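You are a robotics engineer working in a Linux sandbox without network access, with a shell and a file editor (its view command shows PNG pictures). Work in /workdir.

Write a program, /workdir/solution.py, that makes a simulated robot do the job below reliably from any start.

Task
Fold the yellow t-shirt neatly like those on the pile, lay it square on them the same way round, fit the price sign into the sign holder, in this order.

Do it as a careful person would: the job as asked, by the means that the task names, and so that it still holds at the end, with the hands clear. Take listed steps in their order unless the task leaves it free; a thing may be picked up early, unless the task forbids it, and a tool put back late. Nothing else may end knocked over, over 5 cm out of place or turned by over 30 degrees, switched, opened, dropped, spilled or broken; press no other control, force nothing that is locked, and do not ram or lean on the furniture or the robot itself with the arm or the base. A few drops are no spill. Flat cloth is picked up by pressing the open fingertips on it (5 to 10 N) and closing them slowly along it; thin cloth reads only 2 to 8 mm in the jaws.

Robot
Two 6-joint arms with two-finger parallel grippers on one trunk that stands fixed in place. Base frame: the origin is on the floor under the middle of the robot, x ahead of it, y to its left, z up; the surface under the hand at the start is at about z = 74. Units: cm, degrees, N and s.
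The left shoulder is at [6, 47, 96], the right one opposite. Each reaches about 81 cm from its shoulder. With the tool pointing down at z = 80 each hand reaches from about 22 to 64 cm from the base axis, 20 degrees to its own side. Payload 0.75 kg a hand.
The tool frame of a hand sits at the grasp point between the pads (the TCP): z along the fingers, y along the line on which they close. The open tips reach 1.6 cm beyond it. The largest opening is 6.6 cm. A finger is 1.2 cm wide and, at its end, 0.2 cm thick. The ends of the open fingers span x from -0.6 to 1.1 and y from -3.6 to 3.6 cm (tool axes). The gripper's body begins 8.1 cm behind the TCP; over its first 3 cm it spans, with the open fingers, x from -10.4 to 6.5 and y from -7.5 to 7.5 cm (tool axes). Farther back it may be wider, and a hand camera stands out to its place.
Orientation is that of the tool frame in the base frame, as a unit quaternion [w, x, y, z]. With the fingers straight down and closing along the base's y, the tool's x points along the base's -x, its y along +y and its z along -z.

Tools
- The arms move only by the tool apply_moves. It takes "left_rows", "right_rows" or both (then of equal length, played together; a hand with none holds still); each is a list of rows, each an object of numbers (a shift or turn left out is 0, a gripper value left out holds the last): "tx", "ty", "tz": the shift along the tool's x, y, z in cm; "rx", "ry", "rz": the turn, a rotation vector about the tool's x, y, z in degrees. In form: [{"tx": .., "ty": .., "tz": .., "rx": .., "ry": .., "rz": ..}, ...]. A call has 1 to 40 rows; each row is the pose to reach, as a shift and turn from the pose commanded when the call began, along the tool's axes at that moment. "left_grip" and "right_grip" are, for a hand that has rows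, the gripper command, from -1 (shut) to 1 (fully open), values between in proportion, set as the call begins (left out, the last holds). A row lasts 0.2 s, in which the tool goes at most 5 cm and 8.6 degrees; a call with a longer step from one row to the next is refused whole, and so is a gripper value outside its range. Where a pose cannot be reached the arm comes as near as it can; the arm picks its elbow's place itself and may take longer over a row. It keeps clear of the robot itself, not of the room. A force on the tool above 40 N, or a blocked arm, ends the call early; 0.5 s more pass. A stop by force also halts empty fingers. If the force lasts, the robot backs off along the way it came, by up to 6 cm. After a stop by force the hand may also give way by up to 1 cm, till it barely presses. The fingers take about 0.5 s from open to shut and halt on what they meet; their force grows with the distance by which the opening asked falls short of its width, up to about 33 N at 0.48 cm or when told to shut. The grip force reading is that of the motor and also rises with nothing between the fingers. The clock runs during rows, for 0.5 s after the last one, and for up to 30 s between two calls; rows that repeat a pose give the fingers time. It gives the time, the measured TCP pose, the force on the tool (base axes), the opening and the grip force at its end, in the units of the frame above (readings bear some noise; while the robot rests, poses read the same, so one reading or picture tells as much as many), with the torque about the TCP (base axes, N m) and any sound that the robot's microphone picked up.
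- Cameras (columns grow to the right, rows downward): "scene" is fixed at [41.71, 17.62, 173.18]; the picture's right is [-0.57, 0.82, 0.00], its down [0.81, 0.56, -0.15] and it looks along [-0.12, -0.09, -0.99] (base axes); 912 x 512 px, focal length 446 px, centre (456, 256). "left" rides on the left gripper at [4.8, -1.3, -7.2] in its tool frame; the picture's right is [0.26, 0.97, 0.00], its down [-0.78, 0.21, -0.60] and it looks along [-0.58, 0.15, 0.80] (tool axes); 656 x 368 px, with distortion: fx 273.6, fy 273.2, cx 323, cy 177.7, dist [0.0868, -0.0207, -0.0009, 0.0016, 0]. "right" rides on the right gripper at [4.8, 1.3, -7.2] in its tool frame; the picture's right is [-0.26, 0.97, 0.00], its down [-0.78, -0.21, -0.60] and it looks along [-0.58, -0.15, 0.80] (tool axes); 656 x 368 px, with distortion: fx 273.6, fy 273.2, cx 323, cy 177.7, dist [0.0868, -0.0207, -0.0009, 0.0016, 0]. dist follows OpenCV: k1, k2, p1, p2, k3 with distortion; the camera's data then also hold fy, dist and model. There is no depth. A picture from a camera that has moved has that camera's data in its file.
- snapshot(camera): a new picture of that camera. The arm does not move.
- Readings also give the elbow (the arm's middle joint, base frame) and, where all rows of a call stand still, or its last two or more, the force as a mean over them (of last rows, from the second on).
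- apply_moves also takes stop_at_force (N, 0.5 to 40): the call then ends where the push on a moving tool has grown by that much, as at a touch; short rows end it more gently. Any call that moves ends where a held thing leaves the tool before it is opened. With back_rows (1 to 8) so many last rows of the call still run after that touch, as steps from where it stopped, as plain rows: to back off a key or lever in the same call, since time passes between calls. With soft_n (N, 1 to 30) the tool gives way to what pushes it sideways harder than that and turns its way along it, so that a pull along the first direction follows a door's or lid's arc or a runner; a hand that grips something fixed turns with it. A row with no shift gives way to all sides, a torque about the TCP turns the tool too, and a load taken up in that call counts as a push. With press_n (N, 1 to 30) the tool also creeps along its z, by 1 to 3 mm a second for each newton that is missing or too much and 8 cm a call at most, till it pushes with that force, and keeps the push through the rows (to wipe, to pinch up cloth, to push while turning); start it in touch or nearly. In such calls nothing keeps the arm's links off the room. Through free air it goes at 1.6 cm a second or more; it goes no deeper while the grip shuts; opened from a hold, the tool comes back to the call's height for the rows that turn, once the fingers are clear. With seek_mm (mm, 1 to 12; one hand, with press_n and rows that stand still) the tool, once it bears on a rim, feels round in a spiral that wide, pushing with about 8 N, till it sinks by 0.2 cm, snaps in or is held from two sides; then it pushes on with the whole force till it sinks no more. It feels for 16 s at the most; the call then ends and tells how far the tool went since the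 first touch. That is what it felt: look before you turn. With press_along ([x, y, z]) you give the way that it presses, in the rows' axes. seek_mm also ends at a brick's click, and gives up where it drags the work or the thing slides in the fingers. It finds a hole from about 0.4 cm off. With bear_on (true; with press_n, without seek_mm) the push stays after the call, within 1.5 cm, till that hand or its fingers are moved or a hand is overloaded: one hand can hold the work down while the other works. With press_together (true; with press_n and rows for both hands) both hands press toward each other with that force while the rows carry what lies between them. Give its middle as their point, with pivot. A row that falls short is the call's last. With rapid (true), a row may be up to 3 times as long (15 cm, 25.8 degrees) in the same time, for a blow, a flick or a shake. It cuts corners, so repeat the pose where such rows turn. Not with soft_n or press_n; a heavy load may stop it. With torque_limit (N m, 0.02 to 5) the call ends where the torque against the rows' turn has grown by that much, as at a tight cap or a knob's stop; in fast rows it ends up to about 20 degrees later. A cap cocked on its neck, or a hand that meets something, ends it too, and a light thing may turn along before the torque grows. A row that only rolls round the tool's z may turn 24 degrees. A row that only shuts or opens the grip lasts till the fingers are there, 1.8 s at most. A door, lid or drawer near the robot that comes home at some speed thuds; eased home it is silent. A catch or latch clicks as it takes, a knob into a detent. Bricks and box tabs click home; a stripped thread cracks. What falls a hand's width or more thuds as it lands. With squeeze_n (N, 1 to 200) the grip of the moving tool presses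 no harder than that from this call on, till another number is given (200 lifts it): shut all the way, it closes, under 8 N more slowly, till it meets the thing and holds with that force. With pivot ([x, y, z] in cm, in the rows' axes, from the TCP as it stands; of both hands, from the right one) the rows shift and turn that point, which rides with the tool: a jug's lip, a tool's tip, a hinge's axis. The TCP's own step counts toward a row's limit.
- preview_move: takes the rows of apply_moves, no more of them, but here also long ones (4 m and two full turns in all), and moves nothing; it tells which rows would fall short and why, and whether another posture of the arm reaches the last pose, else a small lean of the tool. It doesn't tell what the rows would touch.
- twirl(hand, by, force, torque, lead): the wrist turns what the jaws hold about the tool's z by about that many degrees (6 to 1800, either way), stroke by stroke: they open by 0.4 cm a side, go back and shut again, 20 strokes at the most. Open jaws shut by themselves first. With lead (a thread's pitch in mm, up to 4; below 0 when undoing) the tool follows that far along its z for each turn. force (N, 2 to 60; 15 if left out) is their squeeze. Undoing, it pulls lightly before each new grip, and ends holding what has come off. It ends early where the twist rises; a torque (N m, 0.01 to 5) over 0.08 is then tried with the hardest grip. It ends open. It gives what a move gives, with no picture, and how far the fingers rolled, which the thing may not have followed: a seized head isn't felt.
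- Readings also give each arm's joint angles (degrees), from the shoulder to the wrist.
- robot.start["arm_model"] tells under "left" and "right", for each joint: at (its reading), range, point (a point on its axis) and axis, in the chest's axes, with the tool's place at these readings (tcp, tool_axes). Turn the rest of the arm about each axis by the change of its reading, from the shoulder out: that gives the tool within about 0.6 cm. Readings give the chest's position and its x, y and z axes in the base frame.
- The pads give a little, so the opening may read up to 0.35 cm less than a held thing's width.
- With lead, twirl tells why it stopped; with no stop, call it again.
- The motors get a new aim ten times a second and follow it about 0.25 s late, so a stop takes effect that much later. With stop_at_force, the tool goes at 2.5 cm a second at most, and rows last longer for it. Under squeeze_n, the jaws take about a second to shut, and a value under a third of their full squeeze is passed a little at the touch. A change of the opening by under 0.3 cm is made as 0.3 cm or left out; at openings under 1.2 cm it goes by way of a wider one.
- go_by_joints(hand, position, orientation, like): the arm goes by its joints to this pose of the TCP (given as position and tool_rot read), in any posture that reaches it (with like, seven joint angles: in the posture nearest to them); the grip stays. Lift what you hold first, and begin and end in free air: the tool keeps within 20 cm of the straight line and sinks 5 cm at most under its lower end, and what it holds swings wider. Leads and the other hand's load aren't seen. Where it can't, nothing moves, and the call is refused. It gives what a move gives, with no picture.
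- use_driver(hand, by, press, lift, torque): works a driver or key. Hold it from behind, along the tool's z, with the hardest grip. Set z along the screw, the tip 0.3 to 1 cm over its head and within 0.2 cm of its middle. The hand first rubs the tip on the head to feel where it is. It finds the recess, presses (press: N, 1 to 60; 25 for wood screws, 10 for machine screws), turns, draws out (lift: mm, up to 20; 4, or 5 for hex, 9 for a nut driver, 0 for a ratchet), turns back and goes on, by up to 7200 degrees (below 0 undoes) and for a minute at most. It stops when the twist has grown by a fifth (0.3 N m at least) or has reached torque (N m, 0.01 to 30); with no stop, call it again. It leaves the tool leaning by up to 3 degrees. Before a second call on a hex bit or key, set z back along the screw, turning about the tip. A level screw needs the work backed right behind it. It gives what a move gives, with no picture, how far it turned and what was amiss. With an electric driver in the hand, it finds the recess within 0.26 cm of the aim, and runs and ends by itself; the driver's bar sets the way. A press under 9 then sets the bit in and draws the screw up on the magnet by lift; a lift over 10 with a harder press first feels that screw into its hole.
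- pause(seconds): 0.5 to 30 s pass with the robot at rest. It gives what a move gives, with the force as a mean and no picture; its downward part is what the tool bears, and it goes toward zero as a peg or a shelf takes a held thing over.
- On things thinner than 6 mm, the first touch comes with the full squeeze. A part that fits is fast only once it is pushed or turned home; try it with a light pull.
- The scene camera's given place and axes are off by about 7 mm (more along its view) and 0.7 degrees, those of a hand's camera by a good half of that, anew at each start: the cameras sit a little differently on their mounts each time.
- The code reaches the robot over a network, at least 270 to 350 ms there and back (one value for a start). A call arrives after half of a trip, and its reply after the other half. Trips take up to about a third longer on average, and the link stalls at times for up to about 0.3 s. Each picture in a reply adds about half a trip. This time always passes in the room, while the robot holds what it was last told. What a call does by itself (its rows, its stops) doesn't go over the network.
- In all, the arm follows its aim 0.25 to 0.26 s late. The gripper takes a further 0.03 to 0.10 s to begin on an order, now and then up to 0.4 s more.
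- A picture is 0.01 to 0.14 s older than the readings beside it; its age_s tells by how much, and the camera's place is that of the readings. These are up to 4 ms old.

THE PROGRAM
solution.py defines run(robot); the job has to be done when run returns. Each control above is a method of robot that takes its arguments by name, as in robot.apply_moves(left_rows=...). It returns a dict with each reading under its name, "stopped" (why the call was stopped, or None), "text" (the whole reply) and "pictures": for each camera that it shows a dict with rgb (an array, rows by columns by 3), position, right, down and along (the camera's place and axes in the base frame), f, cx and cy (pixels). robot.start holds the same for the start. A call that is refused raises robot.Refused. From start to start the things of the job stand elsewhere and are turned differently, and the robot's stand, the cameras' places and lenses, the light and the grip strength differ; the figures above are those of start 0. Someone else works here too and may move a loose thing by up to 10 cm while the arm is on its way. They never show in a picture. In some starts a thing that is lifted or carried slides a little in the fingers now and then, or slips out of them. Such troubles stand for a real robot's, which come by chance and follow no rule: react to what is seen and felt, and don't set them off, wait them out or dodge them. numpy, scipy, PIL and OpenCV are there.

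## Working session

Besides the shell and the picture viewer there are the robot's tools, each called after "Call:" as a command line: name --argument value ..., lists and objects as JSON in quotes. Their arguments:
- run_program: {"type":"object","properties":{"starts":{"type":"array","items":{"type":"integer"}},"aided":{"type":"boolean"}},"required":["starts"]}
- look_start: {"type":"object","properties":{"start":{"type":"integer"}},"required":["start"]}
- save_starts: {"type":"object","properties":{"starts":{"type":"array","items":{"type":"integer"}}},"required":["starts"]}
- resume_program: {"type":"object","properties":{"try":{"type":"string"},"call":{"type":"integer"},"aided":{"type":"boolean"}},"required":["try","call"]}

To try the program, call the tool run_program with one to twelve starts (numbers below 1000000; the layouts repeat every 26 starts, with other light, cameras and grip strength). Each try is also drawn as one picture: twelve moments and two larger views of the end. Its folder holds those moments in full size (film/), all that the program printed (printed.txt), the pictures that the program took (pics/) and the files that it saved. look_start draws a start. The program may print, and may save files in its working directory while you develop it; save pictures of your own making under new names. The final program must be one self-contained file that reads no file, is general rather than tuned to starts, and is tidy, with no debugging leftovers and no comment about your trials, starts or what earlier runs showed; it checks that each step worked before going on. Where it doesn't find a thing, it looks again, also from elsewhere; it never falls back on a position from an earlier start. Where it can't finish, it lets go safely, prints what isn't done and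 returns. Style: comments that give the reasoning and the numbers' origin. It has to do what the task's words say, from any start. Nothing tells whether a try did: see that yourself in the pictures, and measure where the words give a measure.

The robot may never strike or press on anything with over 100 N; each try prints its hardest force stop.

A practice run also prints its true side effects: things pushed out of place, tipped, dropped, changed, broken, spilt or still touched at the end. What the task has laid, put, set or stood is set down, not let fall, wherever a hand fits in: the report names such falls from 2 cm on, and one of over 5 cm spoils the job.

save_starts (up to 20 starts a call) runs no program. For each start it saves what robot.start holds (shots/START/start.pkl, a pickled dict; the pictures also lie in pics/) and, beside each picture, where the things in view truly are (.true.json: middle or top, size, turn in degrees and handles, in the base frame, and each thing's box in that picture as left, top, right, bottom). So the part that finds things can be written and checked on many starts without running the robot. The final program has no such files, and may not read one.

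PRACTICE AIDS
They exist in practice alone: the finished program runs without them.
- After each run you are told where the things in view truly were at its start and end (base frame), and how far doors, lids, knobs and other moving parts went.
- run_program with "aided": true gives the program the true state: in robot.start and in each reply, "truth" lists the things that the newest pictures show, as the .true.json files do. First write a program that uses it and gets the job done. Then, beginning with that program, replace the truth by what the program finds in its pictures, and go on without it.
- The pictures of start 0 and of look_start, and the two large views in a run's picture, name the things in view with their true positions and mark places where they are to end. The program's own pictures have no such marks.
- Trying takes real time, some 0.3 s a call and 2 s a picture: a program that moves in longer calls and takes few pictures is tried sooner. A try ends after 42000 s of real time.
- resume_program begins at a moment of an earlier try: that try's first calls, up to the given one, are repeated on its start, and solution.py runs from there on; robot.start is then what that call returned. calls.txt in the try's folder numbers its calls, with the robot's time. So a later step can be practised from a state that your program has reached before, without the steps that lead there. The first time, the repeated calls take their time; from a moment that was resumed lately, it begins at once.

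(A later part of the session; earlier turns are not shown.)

```bash
cd /workdir; for n in 172 173; do grep -o "^\[[0-9]* [a-z_]* t=[0-9.]* w=[0-9]*" runs/043_start$n/log.txt | awk 'NR%14==1{printf "%s %s %s; ",$2,$3,$4}'; echo; done; grep -h "^FLAT\|^DOUBLED\|^HEM\|^HELD\|^GRIP\|COLLAR" runs/043_start157/log.txt runs/043_start180/log.txt | cut -c1-200; cat dev/dv.py; cat dev/fl.py | head -30; grep -n "def find_flat" -A22 src/p3.py
```

```text
park t=2.3 w=1; slide_heap t=52.6 w=391; pinch t=92.3 w=473; release t=125.7 w=903; shut_on_cloth t=157.8 w=1208; release t=181.6 w=1553; pinch t=212.3 w=1911; carry t=237.3 w=2380; close_view t=266.8 w=2597; pick_sign t=292.3 w=2619; set_down t=320.2 w=2648; straddle t=351.8 w=2674; insert_sign t=377.9 w=2697; close_view t=406.5 w=2721; release t=438.3 w=2751; 
park t=2.3 w=1; straddle t=57.2 w=87; park t=79.5 w=105; drag t=128.5 w=456; pinch t=161.3 w=613; pinch t=203.3 w=963; carry t=230.8 w=1439; hover t=258.4 w=1630; carry t=286.0 w=2176; carry t=308.2 w=2575; push_pile t=337.4 w=2747; close_view t=374.0 w=2808; pick_sign t=398.6 w=2829; close_view t=425.2 w=2853; 
GRIP left [(0.21, 31.4)]
GRIP right [(0.39, 6.1), (0.26, 31.3)]
FLAT PLAN (42.8 36.3 h-55.0)
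FLAT (55.6 18.1 h-55.0) (45.1 37.1 h-62.6) 1.0 0.77712584 1.0 [25.42  0.62 26.33  2.18]
GRIP left [(0.34, 31.2)]
GRIP right [(0.42, 7.4), (0.31, 30.7)]
DOUBLED PLAN (43.4 -2.8 h15.8) (55.1 -3.0 h15.8)
DOUBLED (43.4 -2.8 h15.8) (40.7 -2.5 h15.6) [-2.51  0.93] -0.36 1.0 0.67119384
COLLAR [0. 0.] 0.067
GRIP right [(0.39, 3.9), (0.26, 31.5)]
GRIP left [(0.0, 24.3)]
GRIP left [(0.44, 5.8), (0.34, 30.9)]
HELD AT [ 5.72 -8.21 78.42] [20.56 -7.99 78.9 ] [-8.03 -3.9  78.42] [ 6.82 -3.73 78.9 ] {'right': np.float64(48.61032718958751), 'left': np.float64(-19.548225979183158)}
HEM 26.62 4.62 0.26 [-2.1  -0.86  6.28]
GRIP left [(0.4, 8.3), (0.33, 29.5)]
GRIP right [(0.4, 3.6), (0.3, 28.9)]
FLAT PLAN (37.5 38.1 h-50.0)
FLAT (51.8 21.1 h-50.0) (33.9 39.4 h-51.8) 1.0 0.66490126 0.95 [25.74  1.48 26.92  3.1 ]
GRIP left [(0.36, 9.4), (0.26, 28.8)]
GRIP right [(0.43, 6.1), (0.3, 29.6)]
DOUBLED PLAN (44.2 -0.2 h0.5) (55.5 -3.5 h0.5)
DOUBLED (44.2 -0.2 h0.5) (43.4 1.9 h1.4) [-0.83  2.01] 1.53 1.0 0.6669324
COLLAR [-0.2  0.2] 0.064
GRIP right [(0.49, 7.8), (0.4, 28.7)]
GRIP left [(0.26, 6.0), (0.2, 29.2)]
HELD AT [ 2.38 -8.19 79.1 ] [19.79 -7.78 78.64] [-9.51 -2.74 79.1 ] [ 7.89 -2.05 78.64] {'right': np.float64(34.38282412551069), 'left': np.float64(-13.61717587448931)}
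HEM 18.62 7.0 0.4 [-2.21 -0.38  6.49]
"""dv.py "run:start ...": doubled state in the estimated fold frame with the pinch marks"""
import sys; sys.path.insert(0,'/workdir/dev')
from pk import *
def doubled(a):
    run,n=a.split(':'); lines,get=shots(f'/workdir/runs/{run}_start{n}')
    H=[l for l in lines if l.startswith('DOUBLED (')]
    if not H: return None
    q=nums(H[-1]); i=lines.index(H[-1]); t=nums([l for l in lines[:i] if "'own'" in l][-1].split("'own'")[1])
    return get(r'^DOUBLED \(',len(H)-1),Place(vec(q[3],q[4],0),q[5]),pile_of(lines),np.reshape(t[:15],(5,3))
def draw(v,F,s,z=79.4,A=(27,-4),B=(25,-21)):
    g=np.stack(np.meshgrid(np.arange(A[0],A[1],-1/s),np.arange(B[0],B[1],-1/s),z,indexing='ij'),-1)[:,:,0]
    uv=v.project(F.to_base(g)).astype(np.float32); im=cv2.remap(v.rgb,uv[...,0],uv[...,1],cv2.INTER_CUBIC)[...,::-1].copy()
    return im,lambda p:(int((B[0]-F.to_own(p)[1])*s),int((A[0]-F.to_own(p)[0])*s))
if __name__=='__main__':
    L=[]; s=float(sys.argv[2]) if len(sys.argv)>2 else 11
    for a in sys.argv[1].split():
        r=doubled(a)
        if not r: continue
        v,F,P,t=r; im,px=draw(v,F,s)
        c=F(19.8,-8.1); w=way(F.heading+123)*2.7; cv2.line(im,px(c-w),px(c+w),(0,0,255),1)
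        c=F(2,-7.8); w=way(F.heading+75)*2; cv2.line(im,px(c-w),px(c+w),(0,0,255),1)
        cv2.polylines(im,[np.array([px(P(*b)) for b in box(22.9,18.9)])],True,(255,255,255),1)
        cv2.line(im,px(F(0,0)),px(F(21.8,0)),(255,0,0),1); cv2.circle(im,px(t[4]),3,(255,0,255),-1)
        L.append((im,a))
    cv2.imwrite('/workdir/view/a.jpg',montage([a for a,_ in L],int(sys.argv[3]) if len(sys.argv)>3 else 4,None,[b for _,b in L]))
"""fl.py run "starts": the spread shirt in its own frame"""
import sys; sys.path.insert(0,'/workdir/dev')
from pk import *
run=sys.argv[1]; L=[]; s=7
for n in sys.argv[2].split():
    lines,get=shots(f'/workdir/runs/{run}_start{n}')
    for k,l in enumerate([l for l in lines if l.startswith('FLAT (')]):
        q=nums(l); P=Place(vec(q[3],q[4],0),q[5]); v=get(r'^FLAT \(',k)
        g=np.stack(np.meshgrid(np.arange(47,-5,-1/s),np.arange(28,-28,-1/s),74.3,indexing='ij'),-1)[:,:,0]
        uv=v.project(P.to_base(g)).astype(np.float32); im=cv2.remap(v.rgb,uv[...,0],uv[...,1],cv2.INTER_CUBIC)[...,::-1].copy()
        cv2.rectangle(im,(int(12.5*s),int(4.3*s)),(int(43.5*s),int(47*s)),(255,255,255),1); cv2.line(im,(0,int(24.65*s)),(56*s,int(24.65*s)),(0,0,255),1)
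        L.append((im,n))
cv2.imwrite('/workdir/view/a.jpg',montage([a for a,_ in L],int(sys.argv[3]) if len(sys.argv)>3 else 4,None,[b for _,b in L]))
389:def find_flat(view, guess):
390-    """The middle of the line for the cross fold, if the shirt lies spread out about there."""
391-    hem = fit(view, FLAT_LOOK, around(Place(guess(-HALF), guess.heading), 8, 18), (2, 1, 0.5))
392-    seen, contrast = FLAT_LOOK[0].match(view, hem, 1)
393-    mountain = blob_near(view, "mountain", TABLE + 1, hem(27, 2.5), 7)
394-    covered = 1 - np.mean(view.sample("table", hem.to_base(combinations((8, 16, 24, 27), range(-10, 11, 5), [TABLE]))) > 0.5)
395-    log('FLAT', guess, hem, seen, contrast, covered, None if mountain is None else np.percentile(hem.to_own(mountain)[:, :2], [5, 50], axis=0).ravel())  #DEV
396-    if seen < 0.5 or contrast < 0.4 or covered < 0.9:
397-        return None
398-    if mountain is None:
399-        # The shoulders, which were not held up, may lie flopped over the print. A shirt that is
400-        # rolled up hides it too, but is short and lies askew.
401-        line = Place(hem(HALF), hem.heading)
402-        return line if guess.to_own(line.origin)[0] < 5.5 and guess.gap(line)[1] < 14 else None
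403-    # The mountain's foot is 25.5 cm from the hem, unless the hem is tucked under.
404-    tucked = 25.5 - np.percentile(hem.to_own(mountain)[:, 0], 5)
405-    return Place(hem(HALF - tucked * (tucked > 1.5)), hem.heading)
406-
407-
408-def find_doubled(view, guess):
409-    """The middle of the fold, if the shirt lies doubled about there."""
410-    chest = fit(view, DOUBLED_LOOK, around(guess, 4, 12), (2, 1, 0.5))
411-    # The fold lies about half as askew as the print.
```

```bash
cd /workdir; python3 dev/dv.py "$(for n in 157 158 160 161 169 172 173 174 175 180 181 199; do echo -n "043:$n "; done)" 10 4; cp view/a.jpg view/b.jpg; python3 dev/fl.py 043 "157 158 160 161 169 172 173 174 175 180 181 199" 4
```

```text
(no output)
```

View /workdir/view/b.jpg

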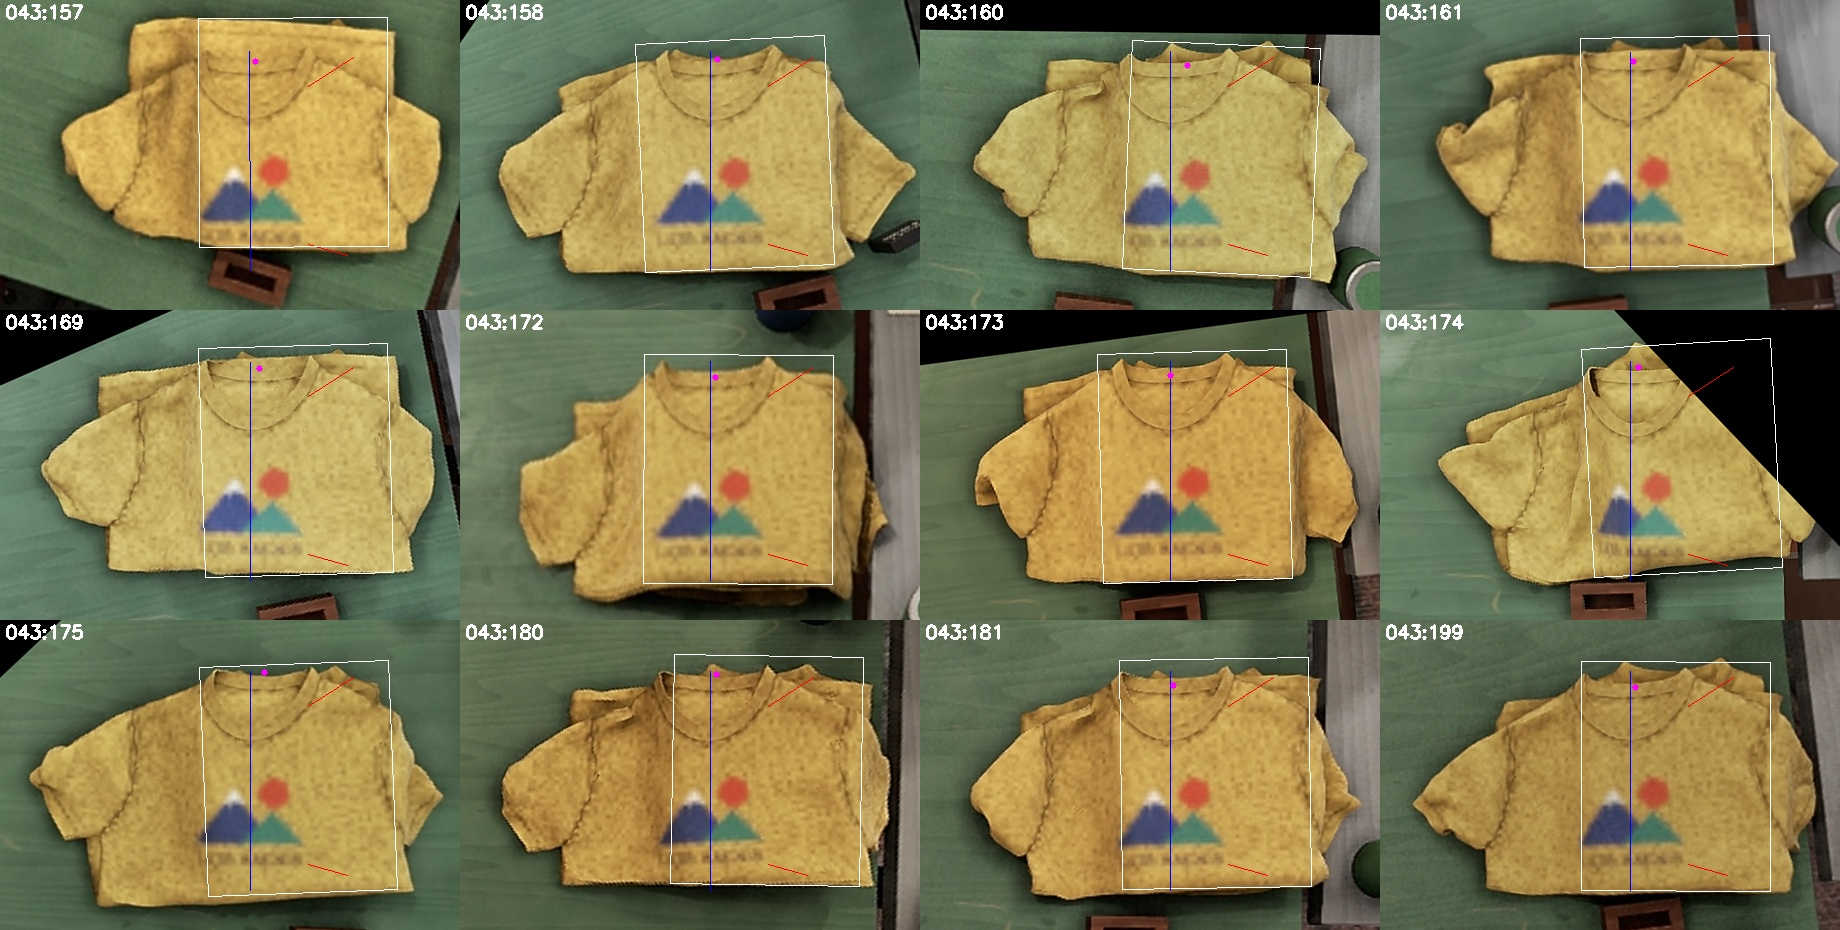

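View /workdir/view/a.jpg

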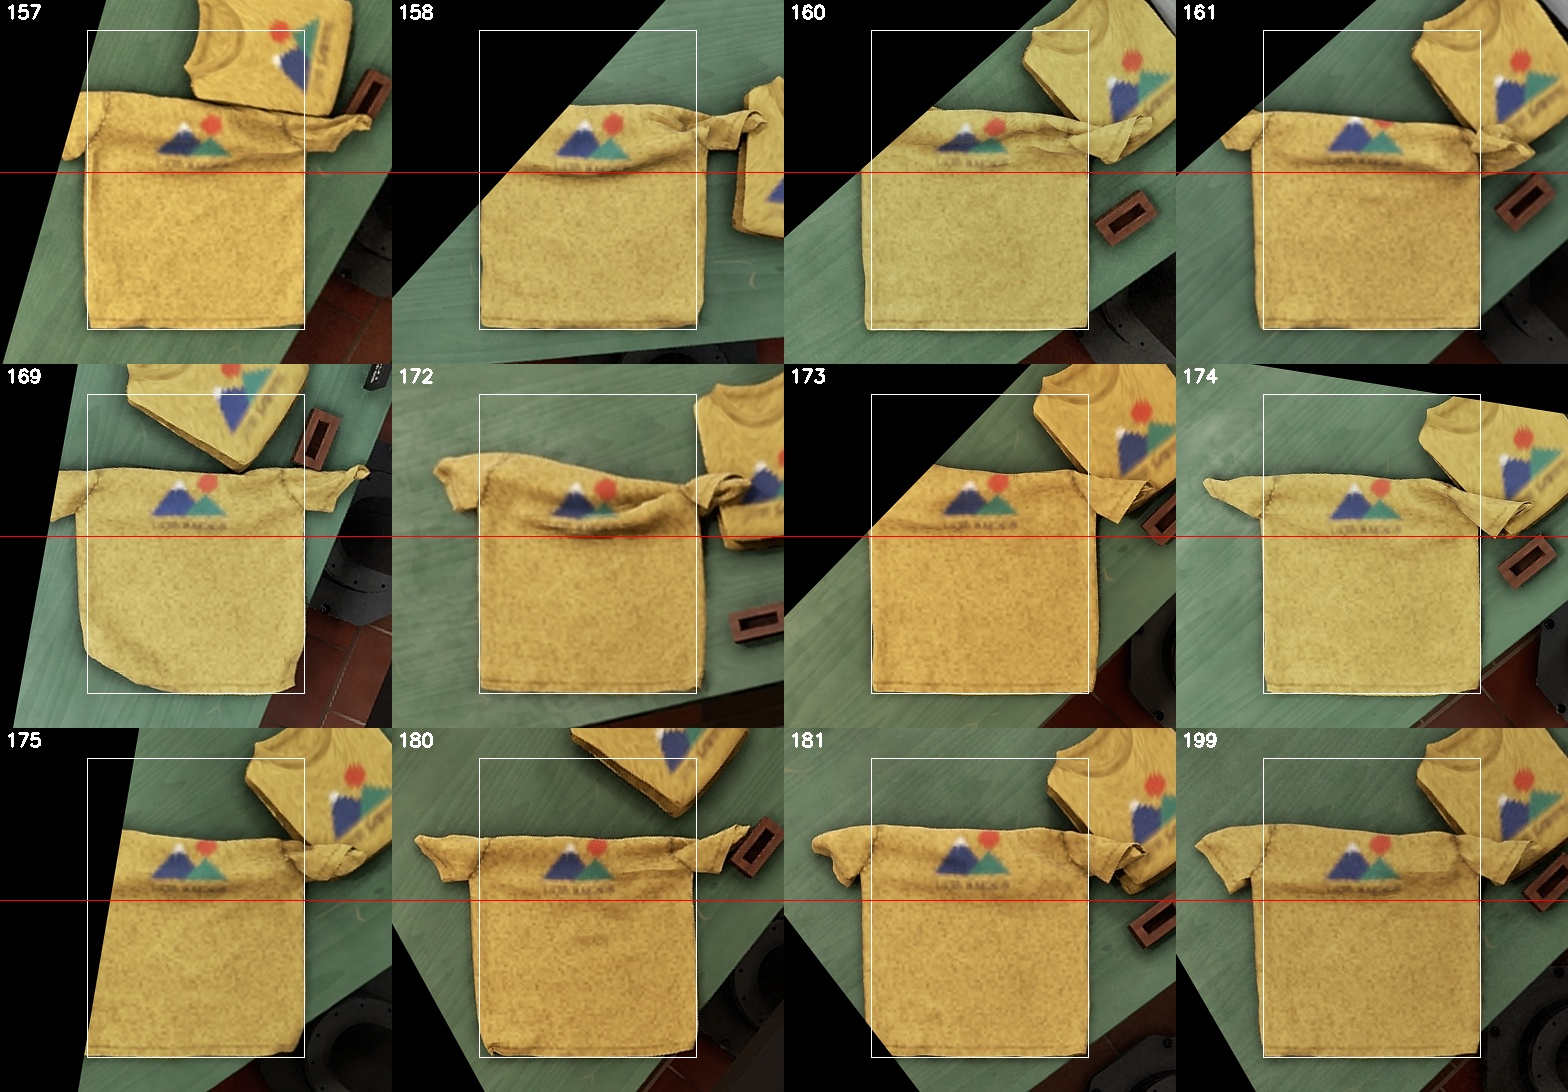

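```bash
cd /workdir && wc -l src/*.py
```

```text
    60 src/dev.py
   119 src/p1.py
   290 src/p2.py
   444 src/p3.py
   233 src/p4.py
   550 src/p5.py
   203 src/p6.py
  1899 total
```

```bash
cd /workdir && cat src/p1.py src/p2.py
```

```text
"""Fold the yellow t-shirt, lay it on the pile, then fit the price sign into its holder.

Units are cm, degrees and N, in the base frame. A "heading" is an angle about the vertical,
0 being straight ahead.
"""
import copy
from typing import NamedTuple

import cv2
import numpy as np
from scipy import ndimage
from scipy.optimize import least_squares, minimize
from scipy.spatial.transform import Rotation as Rot

TABLE = 74.0
HANDS = ("left", "right")
SHOULDER = {"left": np.array([6.0, 47.0, 96.0]), "right": np.array([6.0, -47.0, 96.0])}
UP = np.array([0.0, 0.0, 1.0])
TIP = 1.6                       # the fingertips' reach beyond the TCP
HELD = 0.08                     # cloth in the jaws reads 0.12 cm or more, empty jaws 0.05 at most

# Sizes of the things, as measured on them.
PILE_LONG, PILE_WIDE, PILE_TOP = 22.9, 18.9, 78.2
STACK_TOP = 81.5                # with the folded shirt on it
SIGN_WIDE, SIGN_THICK, SIGN_HIGH = 5.0, 1.2, 5.0
HOLDER_LONG, HOLDER_WIDE, HOLDER_TOP = 8.1, 4.3, 76.0
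SLOT_FLOOR = 74.6
MAY_STAY = (3.6, 22.0)          # a pile moved and turned by less is safely within 5 cm and 30 degrees

# The shirt is doubled across first, on the pile. Both long folds then come from one move: it hangs
# from its right crease and is laid on the pile again with a turn of direction at the left crease.
HALF = 22.2                     # from the hem to the pinches that leave the hem level with the shoulders
NECK = 21.8                     # from the cross fold to the neck then
SEAM = 14.1                     # from the middle to the pinches at the side seams, 1.8 cm inside them
SLEEVE = 22.3                   # from the middle to the pinches at the sleeves' ends
SPREAD_FROM = (-1.0, -2.5)      # the hands' line, about the hem: it lands that much ahead and to the left
CREASE = 8.1                    # from the middle to the long folds, which bulge by 1 cm more
NEAR_PINCH, FAR_PINCH = 2.0, 19.8   # from the cross fold to the left and the right hand's pinch
TRAIL = 25.5                    # the doubled shirt is laid over this way, so that it trails flat
DOUBLED = (-11.2, CREASE - 4.7)  # its fold's middle on the pile: both pinches have the pile under them


class Trouble(Exception):
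    """A step did not work; the message says what was seen or felt."""


class Slip(Trouble):
    """The shirt has left the fingers."""


# ---------------------------------------------------------------- geometry

def vec(*values):
    return np.array(values, float)


def at(point, z):
    """The point moved to height z."""
    return vec(point[0], point[1], z)


def unit(v):
    return v / np.linalg.norm(v)


def way(heading):
    angle = np.radians(heading)
    return np.stack([np.cos(angle), np.sin(angle), 0 * angle], -1)


def heading_of(v):
    return np.degrees(np.arctan2(v[..., 1], v[..., 0]))


def wrap(angle):
    return (angle + 180) % 360 - 180


def nearest_turn(angle, target, period=180):
    """The angle, plus whole periods, that is nearest to the target."""
    return angle + period * round((target - angle) / period)


def ramp(x, zero, one):
    return np.clip((x - zero) / (one - zero), 0, 1)


def combinations(*ranges):
    return np.stack(np.meshgrid(*ranges, indexing="ij"), -1).reshape(-1, len(ranges)).astype(float)


class Place:
    """A point on the table with a heading: the frame in which a flat thing is described."""

    def __init__(self, origin, heading):
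        self.origin, self.heading = at(origin, 0), float(heading)
        self.ahead, self.left = way(heading), way(heading + 90)

    def __call__(self, ahead, left=0.0, z=0.0):
        return self.origin + self.ahead * ahead + self.left * left + UP * z

    def to_base(self, points):
        return self.origin + points @ np.array([self.ahead, self.left, UP])

    def to_own(self, points):
        return (points - self.origin) @ np.array([self.ahead, self.left, UP]).T

    def gap(self, other):
        """How far another place is from this one, and by how much it is turned."""
        return np.linalg.norm(other.origin - self.origin), abs(wrap(other.heading - self.heading))

    def near(self, other, cm, degrees):
        return bool(np.all(np.array(self.gap(other)) <= (cm, degrees)))

    def outside(self, points, long, wide):
        """How far points lie outside a rectangle about the origin; negative within it."""
        own = np.abs(self.to_own(points))
        return np.maximum(own[..., 0] - long / 2, own[..., 1] - wide / 2)


# ---------------------------------------------------------------- arms

UPPER_ARM, FOREARM, HAND = 30.59, 30.0, 20.0      # from the robot's arm model


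def aim(heading, tilt=0.0):
    """The tool pointing down, then tipped toward the heading; its jaws close level, across it."""
    z = way(heading) * np.sin(np.radians(tilt)) - UP * np.cos(np.radians(tilt))
    y = way(heading + 90)
    return Rot.from_matrix(np.stack([np.cross(y, z), y, z], 1))


def bearing(hand, point):
    return heading_of(point - SHOULDER[hand])


def distance(hand, points):
    return np.linalg.norm((points - SHOULDER[hand])[..., :2], axis=-1)


def reach(z, tilt=None):
    """How far from its shoulder a hand gets at height z, with that tilt or else with the best.

    The shoulder's stop leaves the elbow 30.23 out and at z = 100.65 at the lowest.
    """
    if tilt is None:
        return 30.23 + np.sqrt(np.maximum((FOREARM + HAND) ** 2 - (z - 100.65) ** 2, 0))
    t = np.radians(tilt)
    return 30.23 + HAND * np.sin(t) + np.sqrt(np.maximum(FOREARM ** 2 - (z + HAND * np.cos(t) - 100.65) ** 2, 0))


def forearm(hand, point, turn):
    """For a pose of the tool: the reach to spare (cm) and the direction of the forearm."""
    wrist = point - HAND * turn.apply(UP) - SHOULDER[hand]
    out, span = np.hypot(*wrist[:2]), np.linalg.norm(wrist)
    rise = np.arctan2(wrist[2], out)
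    straight = UPPER_ARM + FOREARM
    spare = straight - span if rise > np.radians(8.75) else FOREARM - np.hypot(out - 30.23, wrist[2] - 4.65)
    span = min(span, straight - 0.01)
    rise += np.arccos((UPPER_ARM ** 2 + span ** 2 - FOREARM ** 2) / (2 * UPPER_ARM * span))
    return spare, unit(wrist - UPPER_ARM * (unit(at(wrist, 0)) * np.cos(rise) + UP * np.sin(rise)))


def posture(hand, point, turn):
    """The reach to spare (cm) and the bend of the wrist (degrees, below 0 if bent upward)."""
    spare, direction = forearm(hand, point, turn)
    along = turn.apply(UP)
    bend = np.degrees(np.arccos(np.clip(direction @ along, -1, 1)))
    return spare, np.copysign(bend, np.cross(direction, along) @ way(bearing(hand, point) + 90))


def swung(pose, pivot, axis, angle):
    turn = Rot.from_rotvec(axis * angle, degrees=True)
    return pivot + turn.apply(pose[0] - pivot), turn * pose[1]


def rolled(hand, pose, angle):
    """The pose after a turn of the forearm about its length."""
    return swung(pose, pose[0] - HAND * pose[1].apply(UP), forearm(hand, *pose)[1], angle)


def true_pose(hand, read, errors):
    """Where a tool is that is read at a pose, given the errors (waist, forearm, x, y) of its arm."""
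    point, turn = swung(rolled(hand, read, errors[1]), SHOULDER[hand], UP, errors[0])
    return point + at(errors[2:], 0), turn


def read_pose(hand, true, errors):
    return rolled(hand, swung((true[0] - at(errors[2:], 0), true[1]), SHOULDER[hand], UP, -errors[0]), -errors[1])


def leaned(hand, point, turn, spare=1.2, wish=0.0):
    """The pose, with the tool tipped away from the shoulder enough to reach the point, and on
    to the lean wished for, as long as the wrist stays bent: a straight one may roll the forearm over."""
    axis = way(bearing(hand, point) - 90)
    for lean in np.arange(0, 125, 1.5):
        option = Rot.from_rotvec(axis * lean, degrees=True) * turn
        room, bend = posture(hand, point, option)
        if bend < 15 or (bend < 114 and room >= spare and lean >= wish):     # the wrist's stop is at 126
            break
    return point, option


def radial(hand, point, tilt=0.0, twist=0.0):
    """The easiest pose at a point: the tool in the arm's own plane, twisted about its length."""
    return leaned(hand, point, aim(bearing(hand, point) + twist), wish=tilt)


def carrying(hand, point, tilt=0.0, twist=0.0):
    """A pose for carrying cloth, aimed higher by the sag of the arm: 2 cm when it is stretched."""
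    out = distance(hand, point)
    point = point + UP * 2 * ramp(out, 50, 78)
    point = point - way(bearing(hand, point)) * max(out - reach(point[2]) + 1, 0)
    return radial(hand, point, tilt, np.clip(twist, -160, 160))


def touching(point, heading, tilt):
    """The pose in which both fingertips rest on a surface at that point."""
    turn = aim(heading, tilt)
    return point - TIP * turn.apply(UP) + UP * 0.5 * np.sin(np.radians(tilt)), turn


def level(hand, point, heading, least=0.0):
    """Heading and tilt for fingertips resting at a point, as near as can be to the heading wished
    for or its opposite. Beyond 50 degrees of tilt the hand's camera would touch the surface."""
    outward, options = bearing(hand, point), []
    for heading in np.linspace(nearest_turn(heading, outward), outward, 9):
        for tilt in np.arange(least, 48, 2.5):
            spare, bend = posture(hand, *touching(point, heading, tilt))
            if spare >= 1 and abs(bend) > 12:
                return heading, tilt
            options.append((spare, heading, tilt))
    return max(options)[1:]


def between(hand, a, b, share):
    """A pose on the way from a to b. Lean and twist are blended as seen from the arm's plane,
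    for a nearly straight wrist that has to lean sideways makes the forearm roll over."""
    def parts(point, turn):
        own = Rot.from_euler("z", -bearing(hand, point), degrees=True) * turn * aim(0).inv()
        x, y, z = own.apply(UP)
        lean = vec(-y, x, 0) * np.arccos(np.clip(z, -1, 1)) / max(np.hypot(x, y), 1e-9)
        return lean + UP * (Rot.from_rotvec(lean).inv() * own).as_rotvec()[2]

    point = a[0] + (b[0] - a[0]) * share
    mixed = parts(*a) * (1 - share) + parts(*b) * share
    return point, (Rot.from_euler("z", bearing(hand, point), degrees=True) * Rot.from_rotvec(at(mixed, 0))
                   * Rot.from_rotvec(UP * mixed[2]) * aim(0))


class Arms:
    """Moves the hands through poses (point, rotation) given in the base frame."""

    def __init__(self, robot):
        self.robot, self.reply = robot, robot.start
        self.errors = {hand: np.zeros(4) for hand in HANDS}
        self.aimed = {hand: self.pose(hand) for hand in HANDS}

    def reading(self, hand):
        w, x, y, z = self.reply[hand + "_tool_rot"]
        return np.array(self.reply[hand + "_position"], float), Rot.from_quat([x, y, z, w])

    def pose(self, hand):
        return true_pose(hand, self.reading(hand), self.errors[hand])

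    def told(self, hand, pose):
        return read_pose(hand, pose, self.errors[hand])

    def set_errors(self, hand, errors):
        self.aimed[hand] = true_pose(hand, self.told(hand, self.aimed[hand]), errors)
        self.errors[hand] = errors

    def tip(self, hand):
        point, turn = self.pose(hand)
        return point + TIP * turn.apply(UP)

    def lag(self, hand):
        """Where the hand is, less where it is told to be: the soft joints trail and sag."""
        return self.pose(hand)[0] - self.aimed[hand][0]

    def opening(self, hand):
        return self.reply[hand + "_opening"]

    def play(self, rows, jaws=None, **options):
        """One row for each pose, jaws being openings in cm. True if all rows ran to their end."""
        for first in range(0, len(next(iter(rows.values()))), 40):
            call = {hand + "_grip": float(np.clip(width / 3.3 - 1, -1, 1)) for hand, width in (jaws or {}).items()}
            for hand, poses in rows.items():
                origin, axes = self.told(hand, self.aimed[hand])
                steps = [[*axes.inv().apply(point - origin), *(axes.inv() * turn).as_rotvec(degrees=True)]
                         for point, turn in (self.told(hand, pose) for pose in poses[first:first + 40])]
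                call[hand + "_rows"] = [dict(zip(("tx", "ty", "tz", "rx", "ry", "rz"), np.round(step, 3).tolist()))
                                        for step in steps]
            self.reply = self.robot.apply_moves(**call, **options)
            cut = bool(self.reply["stopped"]) or "out of reach" in self.reply["text"]
            for hand, poses in rows.items():
                self.aimed[hand] = poses[first:first + 40][-1]
            self.note(rows)  #DEV
            for hand in rows:
                if cut or "press_n" in options or "soft_n" in options:
                    self.aimed[hand] = self.pose(hand)
            if cut:
                return False
        return True

    def cut_up(self, routes, step, keep_in_reach):
        rows = {hand: [] for hand in routes}
        last = dict(self.aimed)
        for goals in zip(*routes.values()):
            goals = dict(zip(routes, goals))
            # A row may turn by 8.6 degrees at most.
            count = max(max(np.linalg.norm(point - last[hand][0]) / step,
                            np.degrees((last[hand][1].inv() * turn).magnitude()) / 7.5)
                        for hand, (point, turn) in goals.items())
            count = max(1, int(np.ceil(count - 1e-6)))
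            for hand, goal in goals.items():
                for i in range(1, count):
                    pose = between(hand, last[hand], goal, i / count)
                    short = keep_in_reach and posture(hand, *pose)[0] < 0.8
                    rows[hand].append(leaned(hand, *pose, spare=0.8) if short else pose)
                rows[hand].append(goal)
            last.update(goals)
        return rows

    def move(self, routes, jaws=None, step=4.5, hold=0, stops=0, **options):
        """Take each hand along its list of poses, in rows of that step, then hold for some rows.

        A call ends at a row that falls short, so the rest is sent again. After a stop that is
        done only so many times, at half the speed, and not if a hand has lost what it held.
        """
        routes = self.cut_up(routes, step, True)
        for attempt in range(5):
            rows = self.cut_up(routes, step, False)
            if self.play({hand: poses + poses[-1:] * hold for hand, poses in rows.items()}, jaws, **options):
                return True
            misses = sum(np.linalg.norm([point - self.pose(hand)[0] for point, _ in poses], axis=1)
                         for hand, poses in routes.items())
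            rest = misses.argmin() + 2
            if self.reply["stopped"]:
                stops, step = stops - 1 if all(self.opening(hand) > HELD for hand in routes) else -1, step / 2
            if stops < 0 or rest >= len(misses):
                break
            routes = {hand: poses[rest:] for hand, poses in routes.items()}
            for hand, poses in routes.items():
                if attempt and f"{hand} hand out of reach" in self.reply["text"] and poses[0][0][2] > 87:
                    self.jump(hand, poses[0])
        return False

    def go(self, hand, *poses, jaws=None, **options):
        return self.move({hand: poses}, None if jaws is None else {hand: jaws}, **options)

    def settle(self, hand, pose, tries=3, **options):
        """Go to a pose, then aim past it by as much as the hand trails."""
        self.go(hand, pose, **options)
        for _ in range(tries):
            miss = pose[0] - self.pose(hand)[0]
            if np.linalg.norm(miss) < 0.15:
                break
            self.go(hand, (self.aimed[hand][0] + 0.8 * miss, pose[1]), hold=1)

    def touch_down(self, poses, jaws):
        """Bring the open fingertips from above to where they just touch, at these poses."""
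        self.move({hand: [leaned(hand, point + UP * height, turn, 0.6) for height in (7, 2.4)]
                   for hand, (point, turn) in poses.items()}, jaws)
        self.move({hand: [(point - at(self.lag(hand), -0.3), turn)] for hand, (point, turn) in poses.items()}, step=0.8)

    def lift(self, hands, height, **options):
        return self.move({hand: [leaned(hand, self.aimed[hand][0] + UP * height, self.aimed[hand][1])] for hand in hands}, **options)

    def set_jaws(self, jaws, **options):
        return self.play({hand: [self.aimed[hand]] for hand in jaws}, jaws, **options)

    def pressing(self, hand, force):
        """The options for a call that presses straight down."""
        return {"press_n": force, "press_along": self.aimed[hand][1].inv().apply(-UP).tolist()}

    def press(self, hand, force):
        """Press straight down, till the hand sinks no more."""
        for _ in range(3):
            before = self.pose(hand)[0][2]
            self.play({hand: [self.aimed[hand]] * 5}, **self.pressing(hand, force))
            if before - self.pose(hand)[0][2] < 0.9:
                return

    def jump(self, hand, pose):
        """Go by the joints, elbow up and forearm unrolled; this also frees a locked, straight arm."""
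        point, turn = self.told(hand, pose)
        x, y, z, w = turn.as_quat().tolist()
        waist = bearing(hand, pose[0]) * (1 if hand == "right" else -1)
        try:
            self.reply = self.robot.go_by_joints(hand=hand, position=point.tolist(), orientation=[w, x, y, z],
                                                 like=[float(waist), 0, 0, 90, 0, float(posture(hand, *pose)[1]), 0])
        except self.robot.Refused:
            self.play(self.cut_up(self.cut_up({hand: [pose]}, 4.5, True), 4.5, False))
            return
        self.aimed[hand] = self.pose(hand) if self.reply["stopped"] else pose
        self.note([hand])  #DEV

    def park(self, hands=HANDS):
        """Lift the hands and swing them out to the sides, out of the scene camera's view."""
        lifts = {hand: [leaned(hand, at(self.aimed[hand][0], max(self.aimed[hand][0][2], 96)), self.aimed[hand][1])]
                 for hand in hands if self.pose(hand)[0][2] < 95}
        if lifts:
            self.move(lifts)
        for hand in hands:
            pose = radial(hand, SHOULDER[hand] + way(30 if hand == "left" else -30) * 30 + UP * 14)
            if np.linalg.norm(self.pose(hand)[0] - pose[0]) > 5:
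                self.jump(hand, pose)
```

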